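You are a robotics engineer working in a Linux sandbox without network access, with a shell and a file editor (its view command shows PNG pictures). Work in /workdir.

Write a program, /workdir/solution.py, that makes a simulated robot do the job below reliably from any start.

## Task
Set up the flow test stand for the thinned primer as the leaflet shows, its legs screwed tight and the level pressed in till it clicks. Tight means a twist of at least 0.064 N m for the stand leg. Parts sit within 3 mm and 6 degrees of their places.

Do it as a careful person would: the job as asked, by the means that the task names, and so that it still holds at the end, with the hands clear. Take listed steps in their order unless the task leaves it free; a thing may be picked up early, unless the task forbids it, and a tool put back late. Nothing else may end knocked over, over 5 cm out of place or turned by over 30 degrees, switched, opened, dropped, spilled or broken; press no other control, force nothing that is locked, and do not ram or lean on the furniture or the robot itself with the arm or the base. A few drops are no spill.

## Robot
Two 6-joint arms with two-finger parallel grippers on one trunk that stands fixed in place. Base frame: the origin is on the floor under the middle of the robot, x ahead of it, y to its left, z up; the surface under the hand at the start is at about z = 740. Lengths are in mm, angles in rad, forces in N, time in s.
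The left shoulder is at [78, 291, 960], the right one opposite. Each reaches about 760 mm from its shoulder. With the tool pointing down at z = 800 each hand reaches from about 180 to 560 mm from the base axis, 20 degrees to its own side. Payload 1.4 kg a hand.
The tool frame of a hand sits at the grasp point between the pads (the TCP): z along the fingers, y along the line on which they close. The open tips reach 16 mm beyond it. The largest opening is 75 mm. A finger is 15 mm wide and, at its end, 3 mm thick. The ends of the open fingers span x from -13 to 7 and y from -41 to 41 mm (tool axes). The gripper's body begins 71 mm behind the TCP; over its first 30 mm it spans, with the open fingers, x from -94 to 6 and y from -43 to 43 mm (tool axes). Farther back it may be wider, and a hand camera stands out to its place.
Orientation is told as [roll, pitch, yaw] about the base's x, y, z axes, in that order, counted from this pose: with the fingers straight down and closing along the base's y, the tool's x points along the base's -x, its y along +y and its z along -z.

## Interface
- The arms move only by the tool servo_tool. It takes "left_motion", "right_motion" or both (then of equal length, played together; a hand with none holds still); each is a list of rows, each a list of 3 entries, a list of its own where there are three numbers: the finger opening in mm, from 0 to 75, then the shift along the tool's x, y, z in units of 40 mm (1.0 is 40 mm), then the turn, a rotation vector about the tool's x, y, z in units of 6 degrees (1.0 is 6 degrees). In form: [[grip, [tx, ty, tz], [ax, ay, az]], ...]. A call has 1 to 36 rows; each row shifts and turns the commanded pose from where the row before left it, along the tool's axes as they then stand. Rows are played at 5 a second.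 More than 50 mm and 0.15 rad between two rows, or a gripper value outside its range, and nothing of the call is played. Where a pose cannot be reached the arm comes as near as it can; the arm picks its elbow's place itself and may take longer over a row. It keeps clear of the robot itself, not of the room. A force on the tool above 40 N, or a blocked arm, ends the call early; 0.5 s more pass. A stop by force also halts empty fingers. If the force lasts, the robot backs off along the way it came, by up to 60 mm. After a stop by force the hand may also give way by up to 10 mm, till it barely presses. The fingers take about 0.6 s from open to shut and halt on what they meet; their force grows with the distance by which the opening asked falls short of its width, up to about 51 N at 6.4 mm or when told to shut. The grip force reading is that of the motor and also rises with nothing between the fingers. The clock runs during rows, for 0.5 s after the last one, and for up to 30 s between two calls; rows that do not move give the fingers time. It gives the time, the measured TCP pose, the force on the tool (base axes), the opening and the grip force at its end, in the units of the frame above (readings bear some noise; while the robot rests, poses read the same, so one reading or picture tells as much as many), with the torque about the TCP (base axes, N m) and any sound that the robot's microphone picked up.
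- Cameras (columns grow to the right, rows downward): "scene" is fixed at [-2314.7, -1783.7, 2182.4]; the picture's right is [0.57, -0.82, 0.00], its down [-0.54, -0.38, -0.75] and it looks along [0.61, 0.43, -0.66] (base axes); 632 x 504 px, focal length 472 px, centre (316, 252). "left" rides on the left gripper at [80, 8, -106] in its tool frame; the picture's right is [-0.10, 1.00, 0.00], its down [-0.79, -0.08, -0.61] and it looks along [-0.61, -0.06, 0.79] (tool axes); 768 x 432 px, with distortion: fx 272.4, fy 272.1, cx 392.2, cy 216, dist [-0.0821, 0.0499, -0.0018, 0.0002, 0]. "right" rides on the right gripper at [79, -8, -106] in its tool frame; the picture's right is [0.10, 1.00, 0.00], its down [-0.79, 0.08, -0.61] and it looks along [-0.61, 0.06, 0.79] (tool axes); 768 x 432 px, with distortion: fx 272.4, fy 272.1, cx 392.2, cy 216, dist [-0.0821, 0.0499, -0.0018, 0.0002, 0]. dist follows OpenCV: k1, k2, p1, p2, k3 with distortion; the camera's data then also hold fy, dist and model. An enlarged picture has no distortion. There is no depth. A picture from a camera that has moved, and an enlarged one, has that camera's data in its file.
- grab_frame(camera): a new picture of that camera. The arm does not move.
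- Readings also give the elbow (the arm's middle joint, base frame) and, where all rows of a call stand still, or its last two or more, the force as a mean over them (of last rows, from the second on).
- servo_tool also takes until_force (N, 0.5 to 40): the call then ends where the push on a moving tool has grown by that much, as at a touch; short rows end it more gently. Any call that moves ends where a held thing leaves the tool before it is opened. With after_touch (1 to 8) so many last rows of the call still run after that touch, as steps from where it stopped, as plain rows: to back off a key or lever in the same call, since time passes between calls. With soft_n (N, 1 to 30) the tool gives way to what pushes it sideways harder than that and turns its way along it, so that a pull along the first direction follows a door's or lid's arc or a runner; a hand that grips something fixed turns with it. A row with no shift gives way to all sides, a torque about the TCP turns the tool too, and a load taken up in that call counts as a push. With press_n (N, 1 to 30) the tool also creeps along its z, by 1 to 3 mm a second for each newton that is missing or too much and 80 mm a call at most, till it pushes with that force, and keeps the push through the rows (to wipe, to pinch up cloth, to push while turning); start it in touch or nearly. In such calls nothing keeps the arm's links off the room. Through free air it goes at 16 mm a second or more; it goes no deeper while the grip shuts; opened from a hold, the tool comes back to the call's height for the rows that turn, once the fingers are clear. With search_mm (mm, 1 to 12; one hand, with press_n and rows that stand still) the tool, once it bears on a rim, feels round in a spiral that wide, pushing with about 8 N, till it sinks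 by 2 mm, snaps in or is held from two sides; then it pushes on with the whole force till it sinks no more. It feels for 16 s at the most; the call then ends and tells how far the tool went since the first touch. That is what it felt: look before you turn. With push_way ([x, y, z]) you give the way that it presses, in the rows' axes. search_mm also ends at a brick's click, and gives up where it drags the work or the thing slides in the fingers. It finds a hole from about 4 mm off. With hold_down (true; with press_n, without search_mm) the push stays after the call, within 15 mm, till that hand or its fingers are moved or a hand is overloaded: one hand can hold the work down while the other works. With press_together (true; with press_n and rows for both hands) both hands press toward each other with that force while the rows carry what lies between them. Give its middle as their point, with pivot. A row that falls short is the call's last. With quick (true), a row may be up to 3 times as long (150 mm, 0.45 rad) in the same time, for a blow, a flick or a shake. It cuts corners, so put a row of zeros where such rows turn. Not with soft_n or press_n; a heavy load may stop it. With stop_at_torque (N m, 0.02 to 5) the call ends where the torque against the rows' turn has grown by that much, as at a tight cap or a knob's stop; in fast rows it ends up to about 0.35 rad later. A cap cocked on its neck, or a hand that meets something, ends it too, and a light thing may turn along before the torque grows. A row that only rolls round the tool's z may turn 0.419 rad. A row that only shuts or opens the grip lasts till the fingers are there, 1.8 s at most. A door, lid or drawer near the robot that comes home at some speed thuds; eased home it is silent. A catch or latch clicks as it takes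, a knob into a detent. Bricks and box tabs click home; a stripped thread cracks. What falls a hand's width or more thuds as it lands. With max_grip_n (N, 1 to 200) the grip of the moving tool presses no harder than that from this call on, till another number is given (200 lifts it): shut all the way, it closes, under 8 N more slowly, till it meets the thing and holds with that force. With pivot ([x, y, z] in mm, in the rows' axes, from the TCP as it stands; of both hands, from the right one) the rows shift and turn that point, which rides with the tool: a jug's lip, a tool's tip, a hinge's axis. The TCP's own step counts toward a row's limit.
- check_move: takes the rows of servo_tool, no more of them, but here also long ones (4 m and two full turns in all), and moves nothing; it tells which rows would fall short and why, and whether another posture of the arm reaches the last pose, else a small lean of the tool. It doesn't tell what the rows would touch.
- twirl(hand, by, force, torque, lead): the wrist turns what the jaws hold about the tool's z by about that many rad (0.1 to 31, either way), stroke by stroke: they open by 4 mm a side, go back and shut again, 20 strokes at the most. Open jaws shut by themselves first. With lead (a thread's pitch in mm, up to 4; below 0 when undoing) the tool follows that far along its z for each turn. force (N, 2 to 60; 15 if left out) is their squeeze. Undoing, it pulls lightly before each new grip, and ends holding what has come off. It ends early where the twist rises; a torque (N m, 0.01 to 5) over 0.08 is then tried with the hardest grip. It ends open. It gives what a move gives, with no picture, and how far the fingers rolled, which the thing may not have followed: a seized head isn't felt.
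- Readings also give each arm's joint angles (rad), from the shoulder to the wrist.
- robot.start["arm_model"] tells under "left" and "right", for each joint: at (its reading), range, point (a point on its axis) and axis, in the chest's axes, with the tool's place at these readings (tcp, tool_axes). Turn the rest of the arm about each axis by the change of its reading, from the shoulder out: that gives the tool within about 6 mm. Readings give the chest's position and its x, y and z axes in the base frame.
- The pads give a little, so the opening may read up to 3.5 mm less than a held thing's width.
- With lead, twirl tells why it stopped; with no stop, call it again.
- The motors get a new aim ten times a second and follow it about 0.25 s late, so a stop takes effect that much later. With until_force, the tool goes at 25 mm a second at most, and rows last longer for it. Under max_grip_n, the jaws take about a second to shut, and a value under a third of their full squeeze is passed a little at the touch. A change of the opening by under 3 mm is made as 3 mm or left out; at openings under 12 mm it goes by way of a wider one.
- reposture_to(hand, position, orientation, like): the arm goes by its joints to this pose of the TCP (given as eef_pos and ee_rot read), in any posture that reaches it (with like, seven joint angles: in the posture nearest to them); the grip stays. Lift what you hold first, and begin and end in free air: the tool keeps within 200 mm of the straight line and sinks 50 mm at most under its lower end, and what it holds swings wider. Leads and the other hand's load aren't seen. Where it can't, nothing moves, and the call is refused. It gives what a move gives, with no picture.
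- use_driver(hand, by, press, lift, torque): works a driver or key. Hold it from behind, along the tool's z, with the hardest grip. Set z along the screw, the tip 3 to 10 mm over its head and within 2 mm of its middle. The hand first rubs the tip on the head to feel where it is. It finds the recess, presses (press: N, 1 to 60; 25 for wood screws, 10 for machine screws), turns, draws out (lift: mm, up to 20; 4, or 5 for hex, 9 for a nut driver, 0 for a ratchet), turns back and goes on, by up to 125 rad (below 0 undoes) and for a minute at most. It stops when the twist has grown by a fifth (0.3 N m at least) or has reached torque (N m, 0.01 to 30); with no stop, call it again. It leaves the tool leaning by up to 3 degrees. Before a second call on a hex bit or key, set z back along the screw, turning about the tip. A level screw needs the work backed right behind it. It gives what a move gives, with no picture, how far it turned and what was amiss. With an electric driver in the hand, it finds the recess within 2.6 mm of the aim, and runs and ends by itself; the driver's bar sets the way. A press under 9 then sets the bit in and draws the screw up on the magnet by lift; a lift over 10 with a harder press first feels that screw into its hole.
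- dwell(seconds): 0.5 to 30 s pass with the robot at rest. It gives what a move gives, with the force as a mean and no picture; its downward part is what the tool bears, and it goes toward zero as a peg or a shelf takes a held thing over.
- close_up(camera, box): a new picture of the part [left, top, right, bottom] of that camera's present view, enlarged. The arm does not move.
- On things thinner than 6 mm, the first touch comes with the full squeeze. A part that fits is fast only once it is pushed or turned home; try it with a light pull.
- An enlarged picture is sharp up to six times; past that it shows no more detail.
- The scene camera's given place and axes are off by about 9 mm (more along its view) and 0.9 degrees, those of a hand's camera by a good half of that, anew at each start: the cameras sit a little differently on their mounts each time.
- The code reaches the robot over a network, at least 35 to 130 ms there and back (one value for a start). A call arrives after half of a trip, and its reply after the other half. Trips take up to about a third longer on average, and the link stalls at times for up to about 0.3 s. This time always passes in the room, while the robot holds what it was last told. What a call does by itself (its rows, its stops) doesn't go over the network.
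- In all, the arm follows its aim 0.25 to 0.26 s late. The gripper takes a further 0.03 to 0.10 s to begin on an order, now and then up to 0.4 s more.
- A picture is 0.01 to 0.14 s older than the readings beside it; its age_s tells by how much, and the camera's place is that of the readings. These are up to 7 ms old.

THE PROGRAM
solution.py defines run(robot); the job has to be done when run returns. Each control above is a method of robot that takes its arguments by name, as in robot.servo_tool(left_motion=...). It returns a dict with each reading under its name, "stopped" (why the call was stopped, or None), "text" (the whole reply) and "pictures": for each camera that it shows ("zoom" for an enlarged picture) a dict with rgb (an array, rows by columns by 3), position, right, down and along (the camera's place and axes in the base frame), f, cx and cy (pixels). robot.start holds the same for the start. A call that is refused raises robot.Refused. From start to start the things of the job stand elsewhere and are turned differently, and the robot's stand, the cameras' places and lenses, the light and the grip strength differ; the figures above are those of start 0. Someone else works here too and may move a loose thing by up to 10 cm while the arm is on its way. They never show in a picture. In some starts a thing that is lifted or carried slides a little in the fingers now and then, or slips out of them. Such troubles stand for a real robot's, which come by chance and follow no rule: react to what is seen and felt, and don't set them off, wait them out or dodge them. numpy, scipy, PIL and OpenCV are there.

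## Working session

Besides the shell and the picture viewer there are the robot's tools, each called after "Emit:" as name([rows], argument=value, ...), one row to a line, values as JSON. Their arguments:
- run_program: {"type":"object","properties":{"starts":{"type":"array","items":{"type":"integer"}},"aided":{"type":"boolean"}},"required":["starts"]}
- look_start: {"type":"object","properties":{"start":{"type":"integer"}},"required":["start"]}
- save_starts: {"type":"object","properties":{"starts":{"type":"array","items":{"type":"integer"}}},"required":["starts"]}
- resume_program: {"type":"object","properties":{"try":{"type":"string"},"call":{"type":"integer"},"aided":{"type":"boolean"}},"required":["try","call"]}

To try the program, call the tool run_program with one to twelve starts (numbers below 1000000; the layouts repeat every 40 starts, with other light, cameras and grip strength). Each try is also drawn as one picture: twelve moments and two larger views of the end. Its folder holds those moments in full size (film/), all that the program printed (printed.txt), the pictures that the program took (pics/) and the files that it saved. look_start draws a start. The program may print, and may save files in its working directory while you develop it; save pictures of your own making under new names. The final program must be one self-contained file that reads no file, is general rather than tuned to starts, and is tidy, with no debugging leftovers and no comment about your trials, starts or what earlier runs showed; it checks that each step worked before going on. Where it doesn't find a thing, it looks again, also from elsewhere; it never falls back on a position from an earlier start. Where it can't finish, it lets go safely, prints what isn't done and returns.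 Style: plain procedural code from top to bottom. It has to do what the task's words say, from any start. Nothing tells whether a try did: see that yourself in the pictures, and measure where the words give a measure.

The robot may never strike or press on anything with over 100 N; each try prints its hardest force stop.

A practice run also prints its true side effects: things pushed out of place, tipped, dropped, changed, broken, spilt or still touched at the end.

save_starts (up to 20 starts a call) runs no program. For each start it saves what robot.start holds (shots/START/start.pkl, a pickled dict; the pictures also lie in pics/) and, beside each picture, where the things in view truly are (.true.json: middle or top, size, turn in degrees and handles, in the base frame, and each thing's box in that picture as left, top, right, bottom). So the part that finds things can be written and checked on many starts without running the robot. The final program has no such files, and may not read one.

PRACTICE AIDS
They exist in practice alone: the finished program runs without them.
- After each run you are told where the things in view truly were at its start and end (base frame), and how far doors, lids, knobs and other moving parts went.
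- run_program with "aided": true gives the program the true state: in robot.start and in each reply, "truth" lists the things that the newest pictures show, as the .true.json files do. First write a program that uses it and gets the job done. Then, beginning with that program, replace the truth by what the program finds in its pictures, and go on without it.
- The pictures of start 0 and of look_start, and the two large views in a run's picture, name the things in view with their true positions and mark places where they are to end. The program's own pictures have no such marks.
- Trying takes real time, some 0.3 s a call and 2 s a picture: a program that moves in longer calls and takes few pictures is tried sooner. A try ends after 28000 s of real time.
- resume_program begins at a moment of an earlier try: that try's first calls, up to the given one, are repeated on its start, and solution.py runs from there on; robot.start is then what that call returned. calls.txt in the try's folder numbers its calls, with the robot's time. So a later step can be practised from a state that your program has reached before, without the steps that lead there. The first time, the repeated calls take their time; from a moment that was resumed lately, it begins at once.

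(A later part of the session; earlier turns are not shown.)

```bash
cd /workdir && cat src/70_handling.py src/72_looking.py
```

```text
# ---------------------------------------------------------------- looking closely

def box_around(hand, points, margin):
    """The part of a hand camera's view that shows these points."""
    own = carry(inv(tool(hand) @ ARMS[hand]["lens"]), points)
    slopes = own[:, :2] / np.maximum(own[:, 2:], 10)
    r2 = np.minimum(np.sum(slopes ** 2, 1, keepdims=True), 2)
    pixels = slopes * (1 - 0.082 * r2 + 0.05 * r2 ** 2) * 272 + (392, 216)
    low, high = (np.clip(corner, 0, FULL_VIEW[2:]) for corner in (pixels.min(0) - margin, pixels.max(0) + margin))
    half = np.array([16, 9]) * np.clip(((high - low) / (32, 18)).max(), 5, 24)
    middle = np.clip((low + high) / 2, half, FULL_VIEW[2:] - half)
    return np.r_[middle - half, middle + half]


def shape(name):
    return carry(THINGS[name]["T"], THINGS[name]["skin"])


def carry_along():
    """Moves the held parts with the hands that hold them."""
    for hand, arm in ARMS.items():
        if arm["holds"]:
            THINGS[arm["holds"][0]]["T"] = tool(hand) @ arm["holds"][1]


def look(hand, points, margin=25, wide=True):
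    """Located pictures of these points and of what lies around them."""
    carry_along()
    pics = [snap(hand, box_around(hand, points, margin))] + ([snap(hand)] if wide else [])
    locate(pics)
    carry_along()
    return pics


def refit(name, pics, prior, about=None):
    """Fits a part to the pictures and tells how well it fits."""
    THINGS[name]["T"], quality = fit_part(THINGS[name], pics, prior, scenery(name), about)
    return quality


def in_sight(name, T, hand):
    """How much of a part at this pose the hand's camera sees past the other things."""
    eye = (tool(hand) @ ARMS[hand]["lens"])[:3, 3]
    return 1 - hidden(scenery(name), eye, carry(T, THINGS[name]["skin"])).mean()


def refit_held(hand, pics):
    """Finds how a part lies between the fingers, where it may have slid down."""
    name, _ = ARMS[hand]["holds"]
    part, T = THINGS[name], tool(hand)
    axes = np.kron(np.eye(2), T[:3, :3])
    prior = axes @ spread([2.5, 1, 2.5], [0.015, 0.07, 0.015]) @ axes.T
    fits = [fit_part(dict(part, T=shift(0, 0, -slide) @ part["T"]), pics, prior, scenery(name), T[:3, 3], 16)
            for slide in (0, 6, 12, 18)]
    merits = [quality * in_sight(name, pose, hand) ** 0.5 - 0.03 * (i > 0) for i, (pose, quality) in enumerate(fits)]
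    part["T"], quality = fits[np.argmax(merits)]
    ARMS[hand]["holds"] = name, inv(T) @ part["T"]
    if quality < 0.2:
        raise Trouble(f"the {name} is not to be seen between the fingers")
    return quality


def inspect(name, hand, prior, settle=True):
    """Looks closely at a part that rests near the hand."""
    pics = look(hand, shape(name))
    if refit(name, pics, prior) < 0.27:
        raise Trouble(f"the {name} is not where it should be")
    if settle:
        THINGS[name]["T"] = settled(THINGS[name], THINGS[name]["T"])
        refit(name, pics, spread([1.5, 1.5, 0.1], [0.002, 0.002, 0.02]))
    return pics


# ---------------------------------------------------------------- taking and setting down

def bearing(hand):
    """The upward force on the tool."""
    return STATE["reply"][hand + "_contact_force"][2]


def relax(hand):
    """Takes the push out of the motors."""
    play(hand, [ARMS[hand]["q"]])


def let_go(hand, gap):
    relax(hand)
    carry_along()
    ARMS[hand]["holds"] = None
    set_grip(hand, gap)


def rise(hand, height):
    """Draws the hand back upward, slowly at first, as far as the arm allows."""
    start = tool(hand)
    poses = [shift(0, 0, up) @ start if ARMS[hand]["holds"] else backed(start, up) for up in np.arange(12, height, 6)]
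    poses = np.array(poses)[np.cumprod(true_joints(hand, np.array(poses))[1] > -0.01) > 0]
    for part, speed in ((poses[:1], 4.0), (poses[1:], 14.0)):
        if len(part):
            follow(hand, line(hand, part[-1]), speed)


def come_down(hand, pose):
    """Lowers the open hand to a pose from above."""
    for height, within in ((28, 2.5), (12, 1.5), (0, 1.0)):
        glide(hand, backed(pose, height), within, rounds=5)
        if bearing(hand) > 6 and (tool(hand) - pose)[2, 3] > 3.5:
            raise Trouble(f"the {hand} hand meets something on its way down")
    if norm(WEIGHTS * step_between(tool(hand), pose)) > 4.5:
        raise Trouble(f"the {hand} hand does not get to its place")


def take(name, move):
    hand, part = move["hand"], THINGS[name]
    STATE["heard"] = ""
    set_grip(hand, move["width"] + 16)
    travel(hand, backed(part["T"] @ move["grip"], 55))
    inspect(name, hand, spread([4, 4, 1], [0.02, 0.02, 0.1]))
    pose = part["T"] @ move["grip"]
    gaps = np.minimum(move["width"] + np.array([16, 12, 8, 5]), 75)
    merits = np.array([rate(hand, pose, gap, obstacles(hand), slack=3.0) for gap in gaps]) + 0.02 * gaps
    if merits.max() < -20:
        raise Trouble(f"the {name} lies otherwise than it seemed")
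    if merits.argmax():
        set_grip(hand, gaps[merits.argmax()])
    come_down(hand, pose)
    set_grip(hand, 0, part["force"])
    if abs(ARMS[hand]["gap"] + 1 - move["width"]) > 3.5:
        raise Trouble(f"the fingers missed the {name}")
    grasp = inv(tool(hand)) @ part["T"]
    grasp[1, 3] = inv(move["grip"])[1, 3]
    ARMS[hand]["holds"] = name, grasp
    rise(hand, 55)


def facing(hand, goal):
    """The goal, turned so that the hand gets there best with the part as it lies in the fingers."""
    name, grasp = ARMS[hand]["holds"]
    goals = goal @ turns_of(THINGS[name])
    merit = rate(hand, goals @ inv(grasp), ARMS[hand]["gap"] + 8, obstacles(hand, name), slack=2.5)
    if merit.max() < -50:
        raise Trouble(f"the {name} lies badly in the fingers")
    return goals[merit.argmax()]


def check_hold(hand, goal):
    """Looks how the held part truly hangs, and tells how far above its goal."""
    name, _ = ARMS[hand]["holds"]
    carry_along()
    if in_sight(name, THINGS[name]["T"], hand) > 0.45:
        refit_held(hand, look(hand, np.vstack([shape(name), carry(goal, THINGS[name]["skin"])]), 12))
    return THINGS[name]["T"][2, 3] - goal[2, 3]


def hover(hand, goal, height, within):
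    """Brings the held part over its goal."""
    grasp = ARMS[hand]["holds"][1]
    glide(hand, shift(0, 0, height) @ goal @ inv(grasp), within, grasp)


def sink(hand, goal):
    """Lowers the held part till it bears on something, and tells how far above its goal that is."""
    grasp = ARMS[hand]["holds"][1]
    heights = [(tool(hand) @ grasp)[2, 3] - goal[2, 3]]
    while heights[-1] > 0 and len(heights) < 60:
        nudge(hand, shift(0, 0, max(heights[-1] - 3, -1.5)) @ goal @ inv(grasp), grasp, False)
        heights.append((tool(hand) @ grasp)[2, 3] - goal[2, 3])
        patience = 2 if heights[-1] < 1.2 else 6
        if bearing(hand) > 6 or len(heights) > patience and heights[-1] > heights[-1 - patience] - 1:
            break
    return heights[-1]


def tuck(hand, goal):
    """Dips the tipped stopwatch into its brackets well clear of their walls, and slides it into their corner."""
    grasp, corner = ARMS[hand]["holds"][1], np.sign(goal[:2, 2])
    depth = 15.5 - carry(goal, (*corner * (29, 21), 0))[0, 2]
    above, *way = [shift(*out * corner, up) @ goal @ inv(grasp)
                   for out, up in ((-3, depth + 8), (-3, depth), (2, depth), (2, -0.5))]
    glide(hand, above, 1.2, grasp)
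    follow(hand, line(hand, *way), 1.5, False)


def put(hand, goal, lead):
    """Sets the held part down at its goal; lead is the height from which it has to go straight down."""
    name, grasp = ARMS[hand]["holds"]
    goal = facing(hand, goal)
    travel(hand, shift(0, 0, lead + 25) @ goal @ inv(grasp))
    for attempt in range(6):
        for height, within in ((lead + 25, 8.0), (lead + 5, 2.0))[attempt % 2:]:
            hover(hand, goal, height, within)
            check_hold(hand, goal)
        if name == "stopwatch" and lead:
            tuck(hand, goal)
        else:
            hover(hand, goal, lead + 2, 0.8)
        if sink(hand, goal) < 2:
            return
        relax(hand)
        if check_hold(hand, goal) < 2:
            return
    raise Trouble(f"the {name} does not go into its place")


def leave(hand, place=None):
    """Lets go of the held part, and sees that it stays: in its place, or else as it comes to rest."""
    name, _ = ARMS[hand]["holds"]
    let_go(hand, ARMS[hand]["gap"] + 9)
    rise(hand, 55)
    THINGS[name]["T"] = settled(THINGS[name], THINGS[name]["T"], 0.45) if place is None else place
    inspect(name, hand, spread(2.5, 0.06), place is None)


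def lay_down(hand):
    """Sets the held part down where it can well be taken again: as it rests if the hand allows, or else as it hangs."""
    name, grasp = ARMS[hand]["holds"]
    part, spots = THINGS[name], list(free_spots(name))
    hanging = [tilt(tool(hand) @ grasp)]
    for leans, up in [(np.radians(part["stops"]), 0)] + [(hanging, up) for up in (0, 3, 8, 20)]:
        goals = [np.concatenate([free_poses(name, spot, lean, up) for spot in spots]) for lean in leans]
        goals, order = np.concatenate(goals), np.repeat(np.arange(len(leans)), [len(poses) for poses in goals])
        merit = rate(hand, goals[:, None] @ turns_of(part) @ inv(grasp), ARMS[hand]["gap"] + 8,
                     obstacles(hand, name), slack=1.0).max(1) - 0.6 * order
        best = [i for i in np.argsort(-merit)[:16] if merit[i] > -2]
        if best:
            return put(hand, goals[max(best, key=lambda i: merit[i] + max(chances(name, goals[i])[0].max(), -5))], 0)
    raise Trouble(f"there is no room to set the {name} down")


def back_out(hand):
    """Draws the open hand out of a tight place, step by step the way that gives it the most room."""
    steps = np.array([motion(np.r_[6 * np.array(way), turn]) for way in product((-1, 0, 1), repeat=3)
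                      for turn in np.r_[np.zeros((1, 3)), 0.04 * np.eye(3), -0.04 * np.eye(3)]])
    things, way = obstacles(hand), [tool(hand)]
    while len(way) < 25:
        tries = way[-1] @ steps
        q, room = true_joints(hand, tries)
        least, places = leeway(hand, q, things)
        best = np.argmax(least + 3 * np.minimum(least - 2, 0) + places @ (0.6 * Z - 0.3 * way[-1][:3, 2])
                         + 200 * np.minimum(room - 0.08, 0))
        way.append(tries[best])
        if least[best] > 28:
            break
    follow(hand, line(hand, *way[1:]), 7.0)


def free_hands():
    """Lays down what the hands hold, and draws them back."""
    for hand, arm in ARMS.items():
        with suppress(Trouble):
            if arm["holds"] and arm["gap"] > 0.8:
                rise(hand, 60)
                lay_down(hand)
        with suppress(Trouble):
            if arm["holds"] or leeway(hand, arm["q"][None], obstacles(hand))[0][0] < 25:
                let_go(hand, arm["gap"] + 9)
                back_out(hand)


# ---------------------------------------------------------------- screwing a leg tight

def twist(hand, centre):
    """The torque on the tool about the upright through a point."""
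    reply = STATE["reply"]
    lever = STATE["base"][:3, :3].T @ (tool(hand)[:3, 3] - centre) / 1000
    return reply[hand + "_moment"][2] + np.cross(lever, reply[hand + "_contact_force"])[2]


def longest_stroke(name, hand):
    """The longest clockwise stroke about a leg: its merit, the hand, the tool poses, and at which to come and go."""
    G, hold = THINGS[name]["grips"][18]
    G = G[(hold == 2) & (G[:, 2, 2] < -0.6)]
    poses = shift(*THINGS[name]["T"][:3, 3]) @ spin(2, np.radians(np.arange(180, -180, -10)))[:, None] @ G
    things = scenery() + [dict(solids=CHEST, T=STATE["base"])]
    free, entry = rate(hand, poses, 32, things, (0,)) > 2.5, rate(hand, poses, 32, things)
    strokes = [(last - first + 0.1 * entry[first:last, g].max(), first, last, g)
               for g in range(len(G))
               for first, last in np.flatnonzero(np.diff(np.r_[0, free[:, g], 0])).reshape(-1, 2)]
    length, first, last, g = max(strokes, default=(0, 0, 1, 0))
    return length + 3 * STATE["whim"] * DICE.normal(), hand, poses[first:last, g], entry[first:last, g].argmax()


def screw_tight(name):
    """Turns a leg down its stud, stroke by stroke, till the fingers keep slipping on it under a firm twist."""
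    _, hand, stroke, entry = max((longest_stroke(name, hand) for hand in HANDS), key=lambda choice: choice[0])
    if len(stroke) < 4:
        raise Trouble(f"there is no room to turn the {name}")
    park(other(hand))
    set_grip(hand, 32)
    travel(hand, backed(stroke[entry], 45))
    look(hand, shape(name))
    come_down(hand, stroke[entry])
    at, turned_by, felt, firm = entry, 0, 0.0, 0.0
    while firm < 0.16 and turned_by < 1800:
        follow(hand, line(hand, *stroke[at::-1]), 38.0)
        glide(hand, stroke[0], 3.0)
        set_grip(hand, 0, 34)
        at = 0
        if abs(ARMS[hand]["gap"] - 17) > 2:
            let_go(hand, 32)
            break
        at = min(len(stroke), 5 if felt > 0.085 else 99) - 1
        follow(hand, line(hand, *(shift(0, 0, tool(hand)[2, 3] - stroke[0][2, 3] - 1) @ stroke[:at + 1])), 38.0, False)
        felt = twist(hand, THINGS[name]["T"][:3, 3])
        turned_by, firm = turned_by + 10 * at, max(firm + min(felt - 0.06, 0.1), 0)
        let_go(hand, 32)
    follow(hand, line(hand, *stroke[np.linspace(at, entry, 20).round().astype(int)]), 38.0)
    rise(hand, 55)
    if firm < 0.16:
        raise Trouble(f"the {name} does not get tight")
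    probe = dict(THINGS[name], T=shift(0, 0, -1.5) @ THINGS[name]["T"])
    T, quality = fit_part(probe, look(hand, shape(name)), spread([1, 1, 2], 0.01), scenery(name))
    if quality < 0.27 or T[2, 3] > PLATE_TOP + 1.8:
        raise Trouble(f"the {name} is not down on the plate")


# ---------------------------------------------------------------- looking around

# Where the left hand goes to overlook the bench (base frame): x, y, z, pitch and heading. The right one mirrors it.
OUTLOOKS = [(375, 120, 1060, 0.35, -0.15), (280, 130, 990, 0.0, -0.1), (330, 290, 980, 0.15, -0.25),
            (470, 190, 1030, 0.45, -0.45), (440, 300, 1040, 0.5, 0.0)]
FINGER_VIEW = (160, 130, 620, 388)
ANY_TILT = np.arange(0, 181, 10)


def outlook(hand, place):
    side = 1 if hand == "left" else -1
    return hand_pose(*np.multiply(place, [1, side, 1, 1, side]))


def find_bearings():
    """Finds the cameras' places on the hands, and the robot's place at the bench."""
    for place in OUTLOOKS:
        for hand in HANDS:
            follow(hand, [joints(hand, outlook(hand, place))[0]], 30)
            if "lens" not in ARMS[hand]:
                find_lens(hand, [snap(hand, FINGER_VIEW)])
                set_grip(hand, 0)
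        pics = [snap(hand) for hand in HANDS]
        if find_bench(pics) and min(locate([pic], 5, 40) for pic in pics) > 0.33:
            return
    raise Trouble("the base plate is not to be seen")


def survey(astray):
    """Pictures of the whole bench, from the outlooks or from places that far beside them."""
    pics = []
    for hand in HANDS:
        set_grip(hand, 0)
    for place in OUTLOOKS:
        for hand in HANDS:
            pose = STATE["base"] @ outlook(hand, place + astray * DICE.uniform(-1, 1, 5) * [1, 1, 0.3, 0.004, 0.004])
            q, room = true_joints(hand, pose[None])
            if room[0] > 0.03 and leeway(hand, q, obstacles(hand))[0][0] > 25:
                travel(hand, pose)
                pics.append(snap(hand))
                locate(pics[-1:])
    return pics


def peer(point, size, views=2, hands=HANDS):
    """Close pictures of what lies around a point, from as many different sides."""
    around = point + size * np.array([(x, y, 0.2) for x in (-0.6, 0, 0.6) for y in (-0.6, 0, 0.6)])
    poses = np.array([hand_pose(*point, pitch, heading) @ shift(-aside, 0, -back)
                      for pitch in np.radians(np.arange(-25, 51, 15)) for heading in np.radians(np.arange(-80, 81, 20))
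                      for aside, back in ((20, 115), (5, 190))])
    park(*hands)
    choices = []
    for hand in hands:
        q, room = true_joints(hand, poses)
        good = np.flatnonzero(room > 0.1)
        for i in good[leeway(hand, q[good], obstacles(hand))[0] > 28] if len(good) else ():
            eye = (poses[i] @ ARMS[hand]["lens"])[:3, 3]
            seen = 1 - hidden([thing for thing in scenery() if not thing.get("sought")], eye, around).mean()
            choices.append([3 * seen - norm(eye - point) / 150, hand, poses[i], (eye - point) / norm(eye - point)])
    pics = []
    for _ in range(min(views, len(choices))):
        _, hand, pose, way = max(choices, key=lambda choice: choice[0] + 0.5 * choice[3][2])
        for choice in choices:
            choice[0] -= 4 * max(0.7 - norm(choice[3] - way), 0)
        park(other(hand))
        set_grip(hand, 0)
        travel(hand, pose)
        pics += look(hand, point + size * np.r_[np.eye(3), -np.eye(3)], 20)[:1]
    return pics


def novelty(part, sure, T):
    """How sure a find is, less how much the first survey looked like the part at that pose too."""
    pics, known = STATE["first survey"]
    return sure - max(proof(dict(part, T=T), pics, known, 6)[0], 0) if pics else sure


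def search(name, pics, seen):
    """Looks for a part in the pictures, and from close by where they leave doubt, unless that spot has been seen."""
    part, known, found = kind(name), scenery("room"), []
    taken = [thing["T"][:2, 3] for thing in THINGS.values() if "skin" in thing]
    hints = [np.array(spot) for spot in part.get("hints", ()) if all(norm(place - spot[:2]) > 15 for place in taken)]
    if name in STATE["lost"]:
        hints += [STATE["lost"][name] + part["size"] * np.array([x, y, 0]) for x, y in product((0, -1, 1), repeat=2)]
    for spot in chain(hints, islice(spots(part, pics, known), 20)):
        usual = len(found) < len(hints) and name not in STATE["lost"]
        sure, T = best_pose(part, spot, pics, known, [0] if usual else part["rests"], 4)
        found.append((novelty(part, sure, T), T, carry(T, part["middle"])[0]) if sure > 3 else (3, T, spot))
        sure, T, _ = max(found, key=lambda pose: pose[0])
        if name not in STATE["lost"] and sure > (4.5 if usual else 24 if len(found) > 3 else 45):
            return T
        if sure > 30 and len(found) > 3:
            break
    found += [(6, None, np.array(spot)) for spot in part.get("hollows", ())]
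    found += [(10, None, STATE["lost"][name])] if name in STATE["lost"] else []
    queue, limit = [spot for _, _, spot in sorted(found, key=lambda pose: pose[0])], len(seen) + 4
    while queue and len(seen) < limit:
        spot = queue.pop()
        if all(norm(spot - old) > part["size"] / 3 + 6 for old in seen):
            seen.append(spot)
            sure, T = best_pose(part, spot, peer(spot, part["size"] + 15), known, np.union1d(part["rests"], ANY_TILT), 16)
            if novelty(part, sure, T) > 11:
                middle = carry(T, part["middle"])[0]
                if norm(middle - spot) < part["size"] / 3 + 6:
                    return T
                queue.append(middle)
                limit += 1
    return None


def confirm(name, pics):
    """Makes sure that a part is still where it was, and forgets it if it is gone."""
    part = THINGS[name]
    T, quality = fit_part(part, pics, spread(2, 0.03), scenery(name))
    if part.get("placed") and not (quality > 0.27 and near(part, T, part["T"])):
        close = peer(carry(part["T"], part["middle"])[0], part["size"] + 10)
        T, quality = fit_part(part, close, spread(2, 0.03), scenery(name))
    if quality < 0.27:
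        STATE["lost"][name] = carry(part["T"], part["middle"])[0]
        del THINGS[name]
    elif not (part.get("placed") and near(part, T, part["T"])):
        part.update(T=settled(part, T), placed=False)


def find_all():
    """Makes sure where every loose thing is: those that are gone from their places are sought anew."""
    seen = {name: [] for name in LOOSE}
    for attempt in range(4):
        pics = survey(10 * attempt + 10 * STATE["whim"])
        for name in [name for name in LOOSE if name in THINGS and not THINGS[name].get("fixed")]:
            confirm(name, pics)
        for name in [name for name in LOOSE if name not in THINGS]:
            part, T = kind(name), search(name, pics, seen[name])
            if T is not None:
                THINGS[name] = dict(part, T=settled(part, T))
                refit(name, pics, spread([1, 1, 0.1], [0.002, 0.002, 0.02 * (not part["round"])]))
        if all(name in THINGS for name in LOOSE):
            if not STATE["lost"]:
                STATE["first survey"] = pics, [dict(thing) for thing in scenery("room")]
            return
    raise Impasse("these are not to be seen: " + ", ".join(name for name in LOOSE if name not in THINGS))


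def near(part, T, goal):
    """Whether a part at this pose counts as sitting at the goal."""
    step = step_between(goal @ shift(*part["middle"]), T @ shift(*part["middle"]))
    lean = tilt(inv(goal) @ T) if part["round"] else norm(step[3:])
    return norm(step[:2]) < 4.5 and abs(step[2]) < 3.6 and lean < 0.075
```

```bash
cd /workdir && cat t_common.py && cat lg && cat tr.sh && W=200 ./lg 045_start23 | grep -n -i -A60 "press_level" | head -150
```

```text
import pickle, time, os
np.set_printoptions(precision=2, suppress=True, linewidth=200)
DEPTH, CALLS, SHOWN, TW = [0], [0], [0], []
def note(*a):
    with open("log.txt", "a") as f:
        f.write(" " * DEPTH[0] + " ".join(" ".join(("%.2f" % x if isinstance(x, (float, np.floating)) else str(x)).split()) for x in a) + "\n")
def when(): return "c%d t%d" % (CALLS[0], STATE["reply"]["time"])
def deg(step): return step * [1, 1, 1, 57.3, 57.3, 57.3]
def desc(T):
    h = np.arctan2(-T[0, 1], T[1, 1]); M = spin(2, -h) @ T
    return "p%d h%d" % (np.degrees(np.arctan2(M[0, 2], -M[2, 2])), np.degrees(h))
def where(T): return "(%.1f %.1f %.1f t%.0f h%.0f)" % (*T[:3, 3], np.degrees(tilt(T)), np.degrees(np.arctan2(T[1, 0], T[0, 0])))
def overlay(pic,things,col=(0,255,0),im=None,gamma=.7):
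    a=(255*(pic['rgb']/255)**gamma).astype(np.uint8) if im is None else im
    E=edges(things,pic,list(THINGS.values())+in_the_way(pic),5.0)
    for u in project(pic,E[:,:3])[0]: cv2.circle(a,tuple(np.round(u*16).astype(int)),9,col,-1,cv2.LINE_AA,4)
    return a
def show(pics, tag=""):
    for pic in pics:
        a = np.ascontiguousarray(overlay(pic, list(THINGS.values()))[::-1, ::-1, ::-1])
        cv2.putText(a, "%d %s" % (SHOWN[0], tag), (5, 20), 0, .6, (0, 0, 255), 2)
        cv2.imwrite("o%03d.jpg" % SHOWN[0], a)
        pickle.dump((tag, {k: v for k, v in pic.items() if isinstance(k, str) and k not in ("tones", "plain")}, {n: t["T"].copy() for n, t in THINGS.items()}, ARMS[pic["hand"]]["lens"]), open("shown%03d.pkl" % SHOWN[0], "wb"))
        SHOWN[0] += 1
def checkpoint(tag=""):
    slim = {n: {k: v for k, v in t.items() if k not in ("grips",)} for n, t in THINGS.items()}
    pickle.dump((dict({k: v for k, v in STATE.items() if k not in ("robot", "reply", "first survey")}, calls=CALLS[0]), ARMS, slim), open("cp_%d.pkl" % CALLS[0], "wb"))
    if STATE["first survey"][0] and not os.path.exists("first.pkl"):
        pics, known = STATE["first survey"]
        pickle.dump(([{k: v for k, v in pic.items() if isinstance(k, str) and k not in ("tones", "plain")} for pic in pics], [{k: v for k, v in t.items() if k != "grips"} for t in known]), open("first.pkl", "wb"))
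    note("== checkpoint", tag, when())
def resume(robot, path):
    wake(robot)
    st, ar, th = pickle.load(open("/workdir/runs/" + path, "rb"))
    CALLS[0] = st.get("calls", 0)
    STATE.update(st); ARMS.update(ar); THINGS.update(th)
    for n, t in THINGS.items():
        if n.split()[0] in PARTS and "skin" in t: t.update(PARTS[n.split()[0]])
    first = "/workdir/runs/" + path.split("/")[0] + "/first.pkl"
    if os.path.exists(first):
        STATE["first survey"] = pickle.load(open(first, "rb"))
        for pic in STATE["first survey"][0]: pic["tones"] = cv2.GaussianBlur(np.sqrt(pic["rgb"].astype(np.float32) + 4), (0, 0), 0.8)
    read(robot.start)
def feel(hand):
    r = STATE["reply"]
    return "F %s M %s lean %s gap %.1f %.0fN" % (np.array(r[hand + "_contact_force"]), np.array(r[hand + "_moment"]), ((ARMS[hand]["aim"] - ARMS[hand]["q"]) * 1000).round(), ARMS[hand]["gap"], r[hand + "_grip_force"])
class Counted:
    def __init__(self, robot): self.robot = robot; self.start = robot.start; self.Refused = robot.Refused
    def __getattr__(self, name):
        def call(**k):
            CALLS[0] += 1
            r = getattr(self.robot, name)(**k)
            if "heard:" in r.get("text", ""): note("SOUND", r["text"].partition("heard:")[2][:60], r.get("heard"), "c%d" % CALLS[0])
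            return r
        return call
_wake = wake
def wake(robot):
    CALLS[0] = SHOWN[0] = DEPTH[0] = 0
    _wake(Counted(robot))
def trace(fname, before=None, after=None):
    inner = globals().get(fname)
    if inner is None: return
    def outer(*a, **k):
        kept = before(*a, **k) if before else None
        DEPTH[0] += 1
        try:
            r = inner(*a, **k)
        except Trouble as why:
            DEPTH[0] -= 1
            if not getattr(why, "told", 0): note("TROUBLE in", fname, why, when(), np.array(TW) if TW else ""); why.told = 1
            raise
        DEPTH[0] -= 1
        if after: after(r, kept, *a, **k)
        return r
    globals()[fname] = outer
def _inspect_after(pics, T0, name, *a, **k):
    T = THINGS[name]["T"]
    note("inspect", name, np.array(QUAL[-2:]), where(T), "moved", deg(step_between(T0, T)).round(1), "pic", SHOWN[0])
    show(pics[:1], name)
QUAL = []
def _refit_after(r, k, name, pics, *a, **kw):
    QUAL.append(r)
    if r < 0.27:
        note("poor fit", name, r, where(THINGS[name]["T"]), "pic", SHOWN[0]); show(pics[:1], "poor " + name)
trace("refit", None, _refit_after)
trace("inspect", lambda name, *a, **k: THINGS[name]["T"].copy(), _inspect_after)
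trace("set_grip", None, lambda r, k, hand, gap, force=None: force and DEPTH[0] and THINGS.get("level", {}).get("placed") and note("grip", force, feel(hand), when()))
def _bear_after(r, k, hand, force):
    note("bear", force, (tool(hand) @ FINGERTIP)[:3, 3], feel(hand), when())
trace("bear_down", None, _bear_after)
trace("touch_down", None, lambda r, k, hand, pose: note("touch", hand, desc(pose), (tool(hand) @ FINGERTIP)[:3, 3], feel(hand), when()))
def _held_after(r, g0, hand, pics, *a):
    name, g = ARMS[hand]["holds"]
    note("held", name, r, "moved", deg(step_between(g0, g)).round(1), where(THINGS[name]["T"]), "pic", SHOWN[0])
    show(pics[:1], "held " + name)
trace("refit_held", lambda hand, *a: ARMS[hand]["holds"][1], _held_after)
trace("take", lambda name, move: note("take", name, move["hand"], move["width"], desc(THINGS[name]["T"] @ move["grip"]), "grip at", move["grip"][:3, 3].round(), "final" if move.get("final") else "VIA", when()), lambda r, k, name, move: note(" took", feel(move["hand"])))
trace("facing", None, lambda r, k, hand, goal: note("put", where(r), desc(r @ inv(ARMS[hand]["holds"][1])), when()))
trace("sink", lambda hand, goal, *a: CALLS[0], lambda r, c, hand, goal, *a: note("sink", r, "in", CALLS[0] - c, deg(step_between(goal, tool(hand) @ ARMS[hand]["holds"][1])).round(1), feel(hand)))
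trace("twist", None, lambda r, k, *a: TW.append(r))
trace("screw_tight", lambda *a: TW.clear(), lambda *a: (note("twists", np.array(TW), when()), TW.clear()))
trace("tuck", None, lambda r, k, hand, goal: note("tuck", deg(step_between(goal, tool(hand) @ ARMS[hand]["holds"][1])).round(1), feel(hand)))
trace("back_out", lambda hand: tool(hand), lambda r, T, hand: note("back_out", hand, deg(step_between(T, tool(hand))).round(), leeway(hand, ARMS[hand]["q"][None], obstacles(hand))[0]))
trace("confirm", None, lambda r, k, name, pics: name in THINGS or note("gone:", name))
def _survey_after(pics, k, *a):
    SURVEY[:] = pics
    if "level" in THINGS or "ring" in THINGS:
        pickle.dump(([{k: v for k, v in pic.items() if isinstance(k, str) and k not in ("tones", "plain")} for pic in pics], {n: (t["T"].copy(), t.get("fixed"), t.get("placed")) for n, t in THINGS.items()}, {h: ARMS[h]["lens"] for h in HANDS}), open("survey_%d.pkl" % CALLS[0], "wb"))
SURVEY = []
trace("survey", None, _survey_after)
trace("search", lambda *a: time.process_time(), lambda T, t, name, *a: note("search", name, None if T is None else where(T), "%.0fs" % (time.process_time() - t)))
trace("peer", lambda p, *a: note("peer", p.round(), when()), lambda pics, *a: show(pics, "peer"))
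trace("find_all", lambda: note("find_all", when()), lambda *a: (show(SURVEY[:2], "survey"), note("placed:", [n for n, t in THINGS.items() if t.get("placed")]), checkpoint("found")))
trace("advance", None, lambda *a: checkpoint(undone()[0][0] if undone() else "end"))
for _f in ("fetch", "free_hands", "review", "find_bearings", "lay_down", "press_level"):
    trace(_f, lambda *a, _f=_f: note(_f, *a, when()))
for _f in ("travel", "put", "leave", "bring"):
    trace(_f)
#!/bin/bash
# lg [run prefix] : the log of a run
d=$(ls -d /workdir/runs/$1* | tail -1); echo $d; cut -c1-${W:-200} $d/log.txt
#!/bin/bash
# troubles of all tries of a run
for d in $(ls -d /workdir/runs/$1* | sort -V); do echo "## $(basename $d)"; grep -E "TROUBLE|SOUND${2:+|$2}" $d/log.txt | sed 's/^ *//' | cut -c1-${W:-150}; done
93: press_level c541 t938
94-  inspect level [0.56 0.63] (-46.6 -1.3 125.0 t1 h0) moved [ 1.4 -1.3 -0.5 -0.3 -0.4 0. ] pic 30
95-  touch left p35 h-29 [-46.49 0.03 147.36] F [ 0. -0.6 3.8] M [0. 0.01 0.02] lean [-6. 24. 10. 1. -4. -5.] gap 0.0 40N c558 t961
96-  bear 5 [-49.74 0.66 144.11] F [-1.3 -0.2 4.2] M [-0.04 -0.04 -0.01] lean [-1. 44. 32. 52. -1. 1.] gap 0.0 40N c559 t963
97-  bear 9 [-51.28 1.08 142.15] F [0.7 0. 9.3] M [ 0. -0.02 0.02] lean [ -1. 73. 47. 102. -3. -1.] gap 0.0 40N c560 t964
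98-  bear 13 [-53.82 2.14 139.05] F [-1.4 1.2 14.1] M [-0.04 -0.06 0.01] lean [ -0. 100. 62. 141. -4. -0.] gap 0.0 40N c561 t965
99-  bear 17 [-55.23 3.8 136.39] F [ 1.3 -0.2 18.2] M [ 0.02 -0.05 -0.03] lean [ -1. 129. 73. 187. -9. -0.] gap 0.0 41N c562 t967
100-  TROUBLE in bear_down the left arm was stopped: stopped in row 4 (left hand): the arm was blocked (hand on something outside); the commanded pose is now the measured one c563 t969 
101-free_hands c563 t969
102- back_out left [ 8. 22. 21. -3. -5. -0.] [23.67]
103-find_all c566 t974
104-placed: ['stopwatch', 'ring', 'leg 1', 'leg 2', 'leg 3', 'beaker', 'level']
105-== checkpoint found c588 t1004
106: press_level c588 t1004
107-  inspect level [0.63 0.55] (-46.8 0.5 125.2 t0 h0) moved [-0.2 1.8 0.2 0.5 0.4 0. ] pic 33
108-  touch right p35 h29 [-46.21 0.63 147.59] F [-0.8 0.3 3.2] M [ 0.01 -0.02 0. ] lean [-4. 11. 21. 12. -4. -4.] gap 0.0 17N c612 t1037
109-  bear 5 [-48.73 0.84 145.35] F [-2.9 0. 4.7] M [-0.01 -0.06 -0.01] lean [-3. 46. 30. 50. -5. -1.] gap 0.0 17N c613 t1038
110-  bear 9 [-51.76 0.14 142.07] F [-0.9 0.6 11.3] M [-0.02 -0.06 0.01] lean [-2. 68. 53. 76. -7. -2.] gap 0.0 17N c614 t1039
111-  bear 13 [-52.96 -1.83 140.1 ] F [-2.6 -0.3 15. ] M [ 0.03 -0.1 -0.02] lean [ -0. 98. 65. 115. -10. -2.] gap 0.0 17N c615 t1041
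112-  bear 17 [-54.51 -2.07 139. ] F [-2. -0.1 18.5] M [-0.01 -0.06 -0.03] lean [ -1. 125. 82. 148. -9. -5.] gap 0.0 17N c616 t1042
113-  bear 21 [-56.39 -3.18 136.26] F [-1.3 -0.8 22.6] M [ 0.04 -0.09 0. ] lean [ -1. 147. 102. 173. -11. -5.] gap 0.0 17N c617 t1044
114-   SOUND snap stops so far: 2 stopped in row 4 (right hand): the arm snap c618
115-  TROUBLE in bear_down the right arm was stopped: stopped in row 4 (right hand): the arm was blocked (hand on something outside); the commanded pose is now the measured one c618 t1046 
116-free_hands c618 t1046
117- back_out right [-0. -3. 20. 1. 1. 1.] [18.87]
118-find_all c621 t1051
119-placed: ['stopwatch', 'ring', 'leg 1', 'leg 2', 'leg 3', 'beaker', 'level']
120-== checkpoint found c643 t1082
121-== checkpoint cup c643 t1082
122-  take cup right 58 p50 h15 grip at [-7. -2. 70.] final c645 t1089
123-   inspect cup [0.69 0.69] (67.4 -171.0 0.1 t0 h0) moved [ 0.3 -0. 0.1 0. -0. -0. ] pic 36
124-   grip 30 F [0.9 0.1 0.7] M [-0.02 0. -0.01] lean [ 5. -11. -2. -5. -4. 5.] gap 57.1 30N c654 t1104
125-  took F [-0.9 0.5 -1.3] M [ 0.03 0. -0.03] lean [ -2. -21. -7. -5. -1. 5.] gap 57.1 30N
126-   put (0.0 0.0 80.5 t0 h15) p50 h29 c656 t1108
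127-   held cup 0.58 moved [ 0.1 -0.1 -0.5 0.1 0.1 -0.1] (-4.8 -1.3 159.1 t1 h15) pic 37
128-   held cup 0.55 moved [ 0. 0. -0. -0. 0. 0.] (0.2 0.8 134.9 t0 h15) pic 38
129-   sink -0.17 in 19 [-0.9 -0.5 -0.2 -1.1 1.6 0.2] F [-1.4 -0.7 0.5] M [-0.02 0. 0. ] lean [ 2. 14. 9. -15. 6. 8.] gap 57.1 30N
130-   inspect cup [0.69 0.77] (0.8 -0.1 79.9 t0 h-0) moved [ 0.8 -0.1 -0.1 0.1 -0.1 -0. ] pic 39
131-== checkpoint cup c697 t1150
132-== checkpoint sieve c697 t1150
133-  take sieve right 58 p41 h47 grip at [-5. 5. 32.] final c698 t1155
134-   inspect sieve [0.6 0.33] (-100.3 -188.3 4.2 t12 h90) moved [ 0.8 0.7 0.1 -0.2 -0. -1.7] pic 40
135-   grip 15 F [0.4 0.4 0.2] M [ 0.01 -0.01 -0.01] lean [ 1. -7. -7. 3. 6. -1.] gap 55.8 13N c711 t1174
136-  took F [ 0.4 -0.4 -1.5] M [ 0.04 0. -0.03] lean [ 2. -12. -10. 3. 5. -1.] gap 55.8 12N
137-   put (0.0 0.0 134.5 t0 h75) p50 h29 c713 t1178
138-   held sieve 0.59 moved [-0.3 -0.3 -0.2 0.6 1.3 -0.8] (-2.5 -3.1 170.8 t2 h75) pic 41
139-   held sieve 0.58 moved [ 0.2 0. -0.4 -0. 0. 0. ] (1.2 0.2 152.7 t0 h75) pic 42
140-   sink -0.34 in 6 [ 1.4 0.3 -0.3 0. -0.4 0.1] F [ 0. -1.3 0.9] M [0.02 0.08 0.01] lean [ 4. 19. 2. 8. 2. 2.] gap 55.8 13N
141-   inspect sieve [0.33 0.58] (0.7 0.6 133.9 t0 h0) moved [ 0.7 0.6 -0.1 0.1 0. 0. ] pic 43
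142-== checkpoint sieve c741 t1208
143-== checkpoint end c741 t1208
144-review c741 t1208
145- peer [ 0. -30. 70.] c741 t1208
```

```bash
cd /workdir && for s in 20 21 22 24 25 26 27 28; do echo "## $s"; grep -E "touch |bear |SOUND|bear_down" runs/045_start$s/log.txt | cut -c1-170; done; grep -n "563\|618" runs/045_start23/calls.txt | head
```

```text
## 20
  touch left p20 h-29 [-47.81 0.03 148.11] F [0.2 0.2 3.3] M [ 0.03 0.01 -0.02] lean [-5. 21. 7. -9. 0. -8.] gap 0.0 45N c572 t1070
  bear 5 [-49.15 -0.2 146.73] F [ 0.8 -1. 6.3] M [ 0.01 0.02 -0.01] lean [-1. 41. 27. 31. -5. -1.] gap 0.0 45N c573 t1072
  bear 9 [-50.7 1.6 144.32] F [ 0.7 0. 10.6] M [-0.01 0.02 0.01] lean [-2. 63. 42. 46. -4. -2.] gap 0.0 45N c574 t1073
  bear 13 [-54.15 0.83 140.79] F [-0.2 -0.2 13.4] M [ 0.01 -0.01 -0.01] lean [ 1. 87. 51. 66. -8. -3.] gap 0.0 45N c575 t1074
   SOUND snap snap c576
  bear 17 [-53.95 1.4 139.14] F [-0.1 -0.4 17.6] M [ 0.03 -0.01 0.01] lean [ -1. 109. 73. 80. -10. -3.] gap 0.0 45N c576 t1076
  bear 12 [-52.62 1.4 140.12] F [-0.6 -0.1 14.8] M [0.02 0.01 0.01] lean [-1. 84. 57. 59. -8. -2.] gap 0.0 45N c577 t1077
  bear 8 [-52.08 1.1 141.19] F [-0.7 -0.8 10.8] M [0.06 0.01 0.02] lean [-0. 61. 43. 42. -7. -1.] gap 0.0 45N c578 t1079
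  bear 4 [-51.99 -0.16 142.16] F [0.6 0. 6.9] M [ 0.04 0.03 -0.01] lean [ 1. 37. 28. 26. -5. -1.] gap 0.0 44N c579 t1080
  bear 0 [-46.99 0.21 147.22] F [ 2. -1.4 2.3] M [-0.02 0.04 0.02] lean [-1. 7. 7. 7. -7. -0.] gap 0.0 45N c580 t1081
## 21
  touch left p9 h-40 [-48.39 0.11 146.68] F [-1. -0.3 3.2] M [ 0.04 0.02 -0.01] lean [ 2. 13. 7. -10. 5. -0.] gap 0.0 42N c506 t907
  bear 5 [-49.77 0.72 144.72] F [ 0.4 -0.1 4.3] M [0.03 0.03 0.03] lean [ 2. 36. 25. 10. 8. 2.] gap 0.0 42N c507 t909
  bear 9 [-51.72 0.62 142.54] F [ 0.9 -2.6 10.1] M [ 0.06 0. -0.01] lean [ 2. 59. 33. 20. 15. 5.] gap 0.0 42N c508 t910
  bear 13 [-53.22 0.58 140.44] F [ 0.2 -1.1 11.6] M [-0.02 -0.01 0.01] lean [ 2. 79. 49. 20. 18. 5.] gap 0.0 42N c509 t911
   SOUND snap snap c510
  bear 17 [-52.81 0.39 138.21] F [ 0.7 -0.8 15.7] M [0. 0. 0.] lean [ 1. 99. 62. 26. 21. 7.] gap 0.0 42N c510 t913
  bear 12 [-52.08 0.4 139. ] F [ 0.2 -0.9 13.9] M [0.03 0. 0.04] lean [-0. 77. 51. 16. 17. 3.] gap 0.0 42N c511 t914
  bear 8 [-52.7 0.08 139.53] F [-0.3 0.1 10.4] M [-0.04 0. 0.03] lean [ 1. 56. 37. 11. 13. 5.] gap 0.0 42N c512 t916
  bear 4 [-51.81 0.68 140.74] F [-0.7 1.2 6.6] M [-0.01 -0.03 0.03] lean [-2. 37. 24. 5. 8. 2.] gap 0.0 43N c513 t917
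  bear 0 [-50.86 0.29 142.75] F [-0.4 -0.2 2.3] M [ 0.03 0.03 -0.02] lean [-0. 3. 5. -2. -2. -0.] gap 0.0 42N c514 t918
## 22
  touch left p14 h-50 [-48.4 -0.44 147.83] F [-1.2 1.7 2.9] M [ 0.03 0.04 -0.01] lean [ -1. 15. 11. -14. 5. -1.] gap 0.0 15N c566 t1047
  bear 5 [-47.49 1.19 147.16] F [-0.2 0.5 6.2] M [-0.04 -0.02 0. ] lean [-3. 39. 25. 9. 7. 1.] gap 0.0 14N c567 t1048
  bear 9 [-49.24 1.49 145.12] F [-1. -0.5 9.4] M [ 0.02 -0.02 0.02] lean [ 0. 56. 39. 12. 12. 4.] gap 0.0 14N c568 t1050
   SOUND snap snap c569
  bear 13 [-51.83 0.91 141.41] F [-0.1 -0.9 12.5] M [0. 0.01 0.03] lean [ 3. 73. 51. 14. 15. 5.] gap 0.0 14N c569 t1051
  bear 8 [-51.13 0.74 141.92] F [-0.1 -1.3 11. ] M [0. 0. 0.03] lean [-0. 54. 39. 5. 15. 3.] gap 0.0 14N c570 t1053
  bear 4 [-51.64 0.36 142.4 ] F [-1.8 0. 6.4] M [ 0.01 -0.04 0. ] lean [ 1. 33. 26. 0. 6. 3.] gap 0.0 14N c571 t1054
  bear 0 [-49.42 1.39 143.87] F [-0.9 1.4 3.2] M [ 0.03 -0.01 0.02] lean [-2. 3. 1. 2. -0. -0.] gap 0.0 14N c572 t1055
## 24
  touch left p10 h-29 [-48.13 -0.25 147.17] F [-0.4 0.7 3. ] M [-0.01 0.01 -0.01] lean [ -2. 23. 13. -18. -0. -7.] gap 0.0 40N c498 t883
  bear 5 [-50.82 0.12 144.27] F [-0.9 0.2 5.2] M [0.01 0.04 0.03] lean [-1. 33. 24. -3. 10. -1.] gap 0.0 39N c499 t885
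  bear 9 [-52.67 -0.12 141.97] F [ 0.9 -0.3 10.5] M [0. 0.02 0.02] lean [ 1. 57. 31. -0. 11. 3.] gap 0.0 39N c500 t886
   SOUND snap snap c501
  bear 13 [-52.57 0.52 140.08] F [-0.4 0. 13.5] M [ 0. -0.09 0.03] lean [-1. 74. 50. -7. 15. 4.] gap 0.0 39N c501 t888
  bear 8 [-52.49 -0.17 140.79] F [ 0.2 -0.9 10.6] M [-0.02 -0.06 0.01] lean [ 1. 55. 36. -6. 9. 3.] gap 0.0 39N c502 t889
  bear 4 [-52.56 -0.22 141.61] F [-1.1 -0.3 7.2] M [-0.01 -0.05 -0.01] lean [ 1. 34. 24. -5. 5. 1.] gap 0.0 39N c503 t890
  bear 0 [-48.41 -0.17 145.91] F [2.5 1.6 3.6] M [ 0.03 0.01 -0.03] lean [-1. 3. 15. -3. -6. -0.] gap 0.0 39N c504 t892
## 25
  touch left p35 h-29 [-46.86 -0.48 147.91] F [ 1. -0.3 2.8] M [ 0.02 0. -0.02] lean [-3. 29. 14. 7. -6. -1.] gap 0.0 43N c648 t1198
  bear 5 [-48.49 -1.11 146.78] F [-0.9 0.6 3.6] M [-0.02 0.01 -0.03] lean [ 0. 44. 36. 50. -3. 0.] gap 0.0 43N c649 t1199
  bear 9 [-50.18 -0.87 145.3 ] F [-1.3 -0.3 8.2] M [ 0. -0.01 -0.02] lean [ 1. 73. 48. 89. -2. 1.] gap 0.0 43N c650 t1201
  bear 13 [-51.04 1.5 143.46] F [-0.4 -0.7 12.3] M [-0.02 -0.05 0.02] lean [ -1. 99. 67. 122. -2. 0.] gap 0.0 43N c651 t1202
  bear 17 [-55.32 1.24 139.26] F [-0.8 0. 17.9] M [ 0.01 -0.09 0.04] lean [ 2. 130. 67. 166. -5. 1.] gap 0.0 43N c652 t1203
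  TROUBLE in bear_down the left arm was stopped: stopped in row 4 (left hand): the arm was blocked (hand on something outside); the commanded pose is now the measured one
  touch right p35 h29 [-46.94 -0.51 148.18] F [-0.6 -1.5 2.6] M [-0.01 -0.01 -0.01] lean [ 4. 18. 25. -7. 1. 4.] gap 0.0 22N c700 t1272
  bear 5 [-49.21 -0.51 146.01] F [-1.2 0.3 4.8] M [ 0.01 -0.07 -0.02] lean [ 0. 45. 30. 49. -0. 1.] gap 0.0 22N c701 t1273
  bear 9 [-53.41 -0.93 141.8 ] F [-2. -0.4 8.3] M [ 0.01 -0.05 -0.01] lean [-1. 68. 50. 74. -5. -0.] gap 0.0 22N c702 t1275
  bear 13 [-53.35 -4.58 139.86] F [-2.4 -2.3 13.9] M [ 0.02 -0.07 -0.02] lean [ 3. 94. 73. 105. -4. -2.] gap 0.0 22N c703 t1276
  bear 17 [-54.95 -4.48 138.46] F [-1.8 -1.4 17.5] M [ 0. -0.1 -0.05] lean [ 0. 124. 82. 143. -4. -2.] gap 0.0 22N c704 t1278
   SOUND snap stops so far: 2 stopped in row 4 (right hand): the arm snap c705
  TROUBLE in bear_down the right arm was stopped: stopped in row 4 (right hand): the arm was blocked (hand on something outside); the commanded pose is now the measured o
## 26
  touch right p25 h40 [-48.36 -0. 147.16] F [-1.9 -0.7 2.8] M [ 0. -0.01 0.04] lean [ -3. 24. 11. -17. -4. -3.] gap 0.0 46N c573 t1030
  bear 5 [-49.44 -0.92 145.58] F [-0.1 0.6 5.2] M [-0.03 0. 0.02] lean [-1. 39. 36. 31. -5. -0.] gap 0.0 46N c574 t1031
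  bear 9 [-53.62 -0.42 142.12] F [0.3 1.1 9.4] M [-0.02 0. -0.04] lean [ -3. 64. 44. 56. -11. -1.] gap 0.0 46N c575 t1033
   SOUND snap snap c576
  bear 13 [-53.78 -1.17 139.31] F [ 0. -0.1 11.9] M [ 0.02 -0.03 0. ] lean [ -1. 87. 63. 83. -14. -2.] gap 0.0 46N c576 t1034
  bear 8 [-52.63 -0.77 140.18] F [ 0.7 -0.4 9.1] M [-0.02 0. -0.02] lean [ 0. 59. 50. 50. -11. -1.] gap 0.0 46N c577 t1036
  bear 4 [-51.64 -1.9 141.04] F [-0.9 -0.3 5.8] M [0.02 0.01 0.03] lean [ 2. 37. 31. 28. -6. -1.] gap 0.0 47N c578 t1037
  bear 0 [-47.98 -1.18 146.73] F [-1.1 -0.7 -0.6] M [0.04 0.02 0.02] lean [ 2. 3. 15. -2. 0. -2.] gap 0.0 46N c579 t1039
## 27
  touch left p19 h-40 [-47.98 0.59 147.67] F [-1.1 0.5 4.9] M [0. 0.04 0.04] lean [ 3. 22. 20. -23. -3. 0.] gap 0.0 34N c549 t966
  bear 5 [-49.48 0.53 146.04] F [ 0. -0.3 4.7] M [ 0. -0.01 -0.02] lean [ 3. 40. 25. 22. 7. 1.] gap 0.0 34N c550 t967
  bear 9 [-51.67 1.91 142.97] F [ 0.1 -1.1 10.3] M [ 0.04 0.02 -0.03] lean [ 2. 60. 39. 28. 17. 5.] gap 0.0 34N c551 t968
  bear 13 [-52.16 2.86 141.55] F [-0.6 -1. 13.9] M [ 0.04 0.04 -0.03] lean [ 0. 86. 51. 41. 22. 6.] gap 0.0 34N c552 t970
  bear 17 [-53.04 3.04 140.05] F [-1.9 -0.6 17.9] M [ 0.01 -0.04 0.04] lean [ 2. 106. 68. 47. 22. 5.] gap 0.0 34N c553 t971
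  bear 21 [-54.82 1.12 139.59] F [-1.5 1.6 22.2] M [ 0.01 -0.06 -0.01] lean [ 5. 127. 89. 49. 24. 13.] gap 0.0 33N c554 t973
   SOUND snap snap c555
  bear 25 [-53.97 3.82 136.78] F [-2. -0.3 26. ] M [-0.02 -0.03 0.04] lean [ 1. 149. 92. 62. 22. 9.] gap 0.0 34N c555 t974
  bear 20 [-52.79 2.84 138.89] F [-0.8 0.1 23.8] M [ 0.02 -0.04 0.04] lean [ 1. 124. 89. 43. 18. 6.] gap 0.0 34N c556 t976
  bear 16 [-52.03 2.39 139.84] F [-1.5 0.9 17.7] M [ 0.01 -0.06 -0.03] lean [ 0. 101. 71. 39. 18. 6.] gap 0.0 34N c557 t977
  bear 12 [-52.14 1.74 140.73] F [ 0.4 -1.1 16. ] M [0.05 0.02 0.02] lean [ 1. 80. 57. 29. 15. 4.] gap 0.0 34N c558 t978
  bear 8 [-51.63 1.83 141.25] F [ 0.3 -0.3 10.5] M [ 0.02 0.02 -0.02] lean [-0. 58. 41. 24. 11. 5.] gap 0.0 34N c559 t980
  bear 4 [-52.24 0.6 142.13] F [-0.2 0.2 5.3] M [ 0. -0.04 0.02] lean [ 1. 35. 29. 13. 7. 1.] gap 0.0 34N c560 t981
  bear 0 [-48.19 0.23 146.76] F [1.3 0.2 2.6] M [ 0.02 -0.02 0.01] lean [-1. 2. 14. -2. -5. 2.] gap 0.0 34N c561 t983
## 28
  touch left p14 h-40 [-47.06 -0.68 146.91] F [ 0.1 -1.4 4.7] M [0.01 0.01 0. ] lean [-4. 19. 27. -9. 2. -5.] gap 0.0 39N c526 t946
  bear 5 [-47.82 0.04 145.5 ] F [-1. 1.2 4.3] M [0.01 0.01 0.01] lean [-2. 35. 34. 7. -0. -1.] gap 0.0 39N c527 t947
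  bear 9 [-51.55 -0.72 141.86] F [-1.5 1.9 8.9] M [-0.02 0.02 0. ] lean [ 1. 61. 34. 19. 2. -2.] gap 0.0 38N c528 t949
  bear 13 [-50.69 0.5 141.05] F [-0.1 -0.8 14.5] M [ 0.02 0.03 -0.04] lean [-2. 84. 56. 20. -1. -1.] gap 0.0 39N c529 t950
  bear 17 [-51.47 0.22 140.35] F [-0.5 0.1 16. ] M [ 0.01 -0.01 -0.02] lean [ -0. 110. 64. 26. -2. -2.] gap 0.0 40N c530 t952
  bear 21 [-52.79 -1.05 139.58] F [-0.8 0.6 22.1] M [ 0. -0.01 -0.01] lean [ 2. 130. 82. 25. -4. -0.] gap 0.0 39N c531 t953
   SOUND snap snap c532
  bear 25 [-53.87 -0.76 136.63] F [-1. 1. 26.] M [ 0.01 0.03 -0.03] lean [ 2. 147. 96. 24. -4. -1.] gap 0.0 40N c532 t954
  bear 20 [-52.57 -1.5 138.49] F [-0.4 0.7 22.7] M [ 0. -0.01 0.01] lean [ -0. 125. 86. 16. -1. -1.] gap 0.0 39N c533 t956
  bear 16 [-50.24 0.7 139.56] F [-1.2 0.8 17.1] M [ 0.01 -0.01 0.01] lean [ -4. 103. 68. 16. -1. -0.] gap 0.0 39N c534 t957
  bear 12 [-50.37 0.11 140.24] F [-1.4 1. 13.2] M [ 0.01 -0.01 0.04] lean [-1. 74. 66. 5. -1. -1.] gap 0.0 39N c535 t959
  bear 8 [-50.75 -0.24 140.89] F [ 0.4 -0.1 9.2] M [ 0.01 -0.01 0. ] lean [ 0. 57. 42. 6. -1. 1.] gap 0.0 40N c536 t960
  bear 4 [-50.35 -0.28 141.68] F [-0.3 0.8 7.1] M [-0.03 0.04 0.01] lean [-0. 37. 26. 4. -0. -0.] gap 0.0 40N c537 t961
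  bear 0 [-47.5 -0.44 146.33] F [-1.6 1.3 -1.1] M [-0.04 0. -0.01] lean [ 1. -0. 20. -10. -11. -0.] gap 0.0 39N c538 t963
343:343 618.2 s servo_tool
563:563 969.1 s servo_tool
618:618 1046.1 s servo_tool
```

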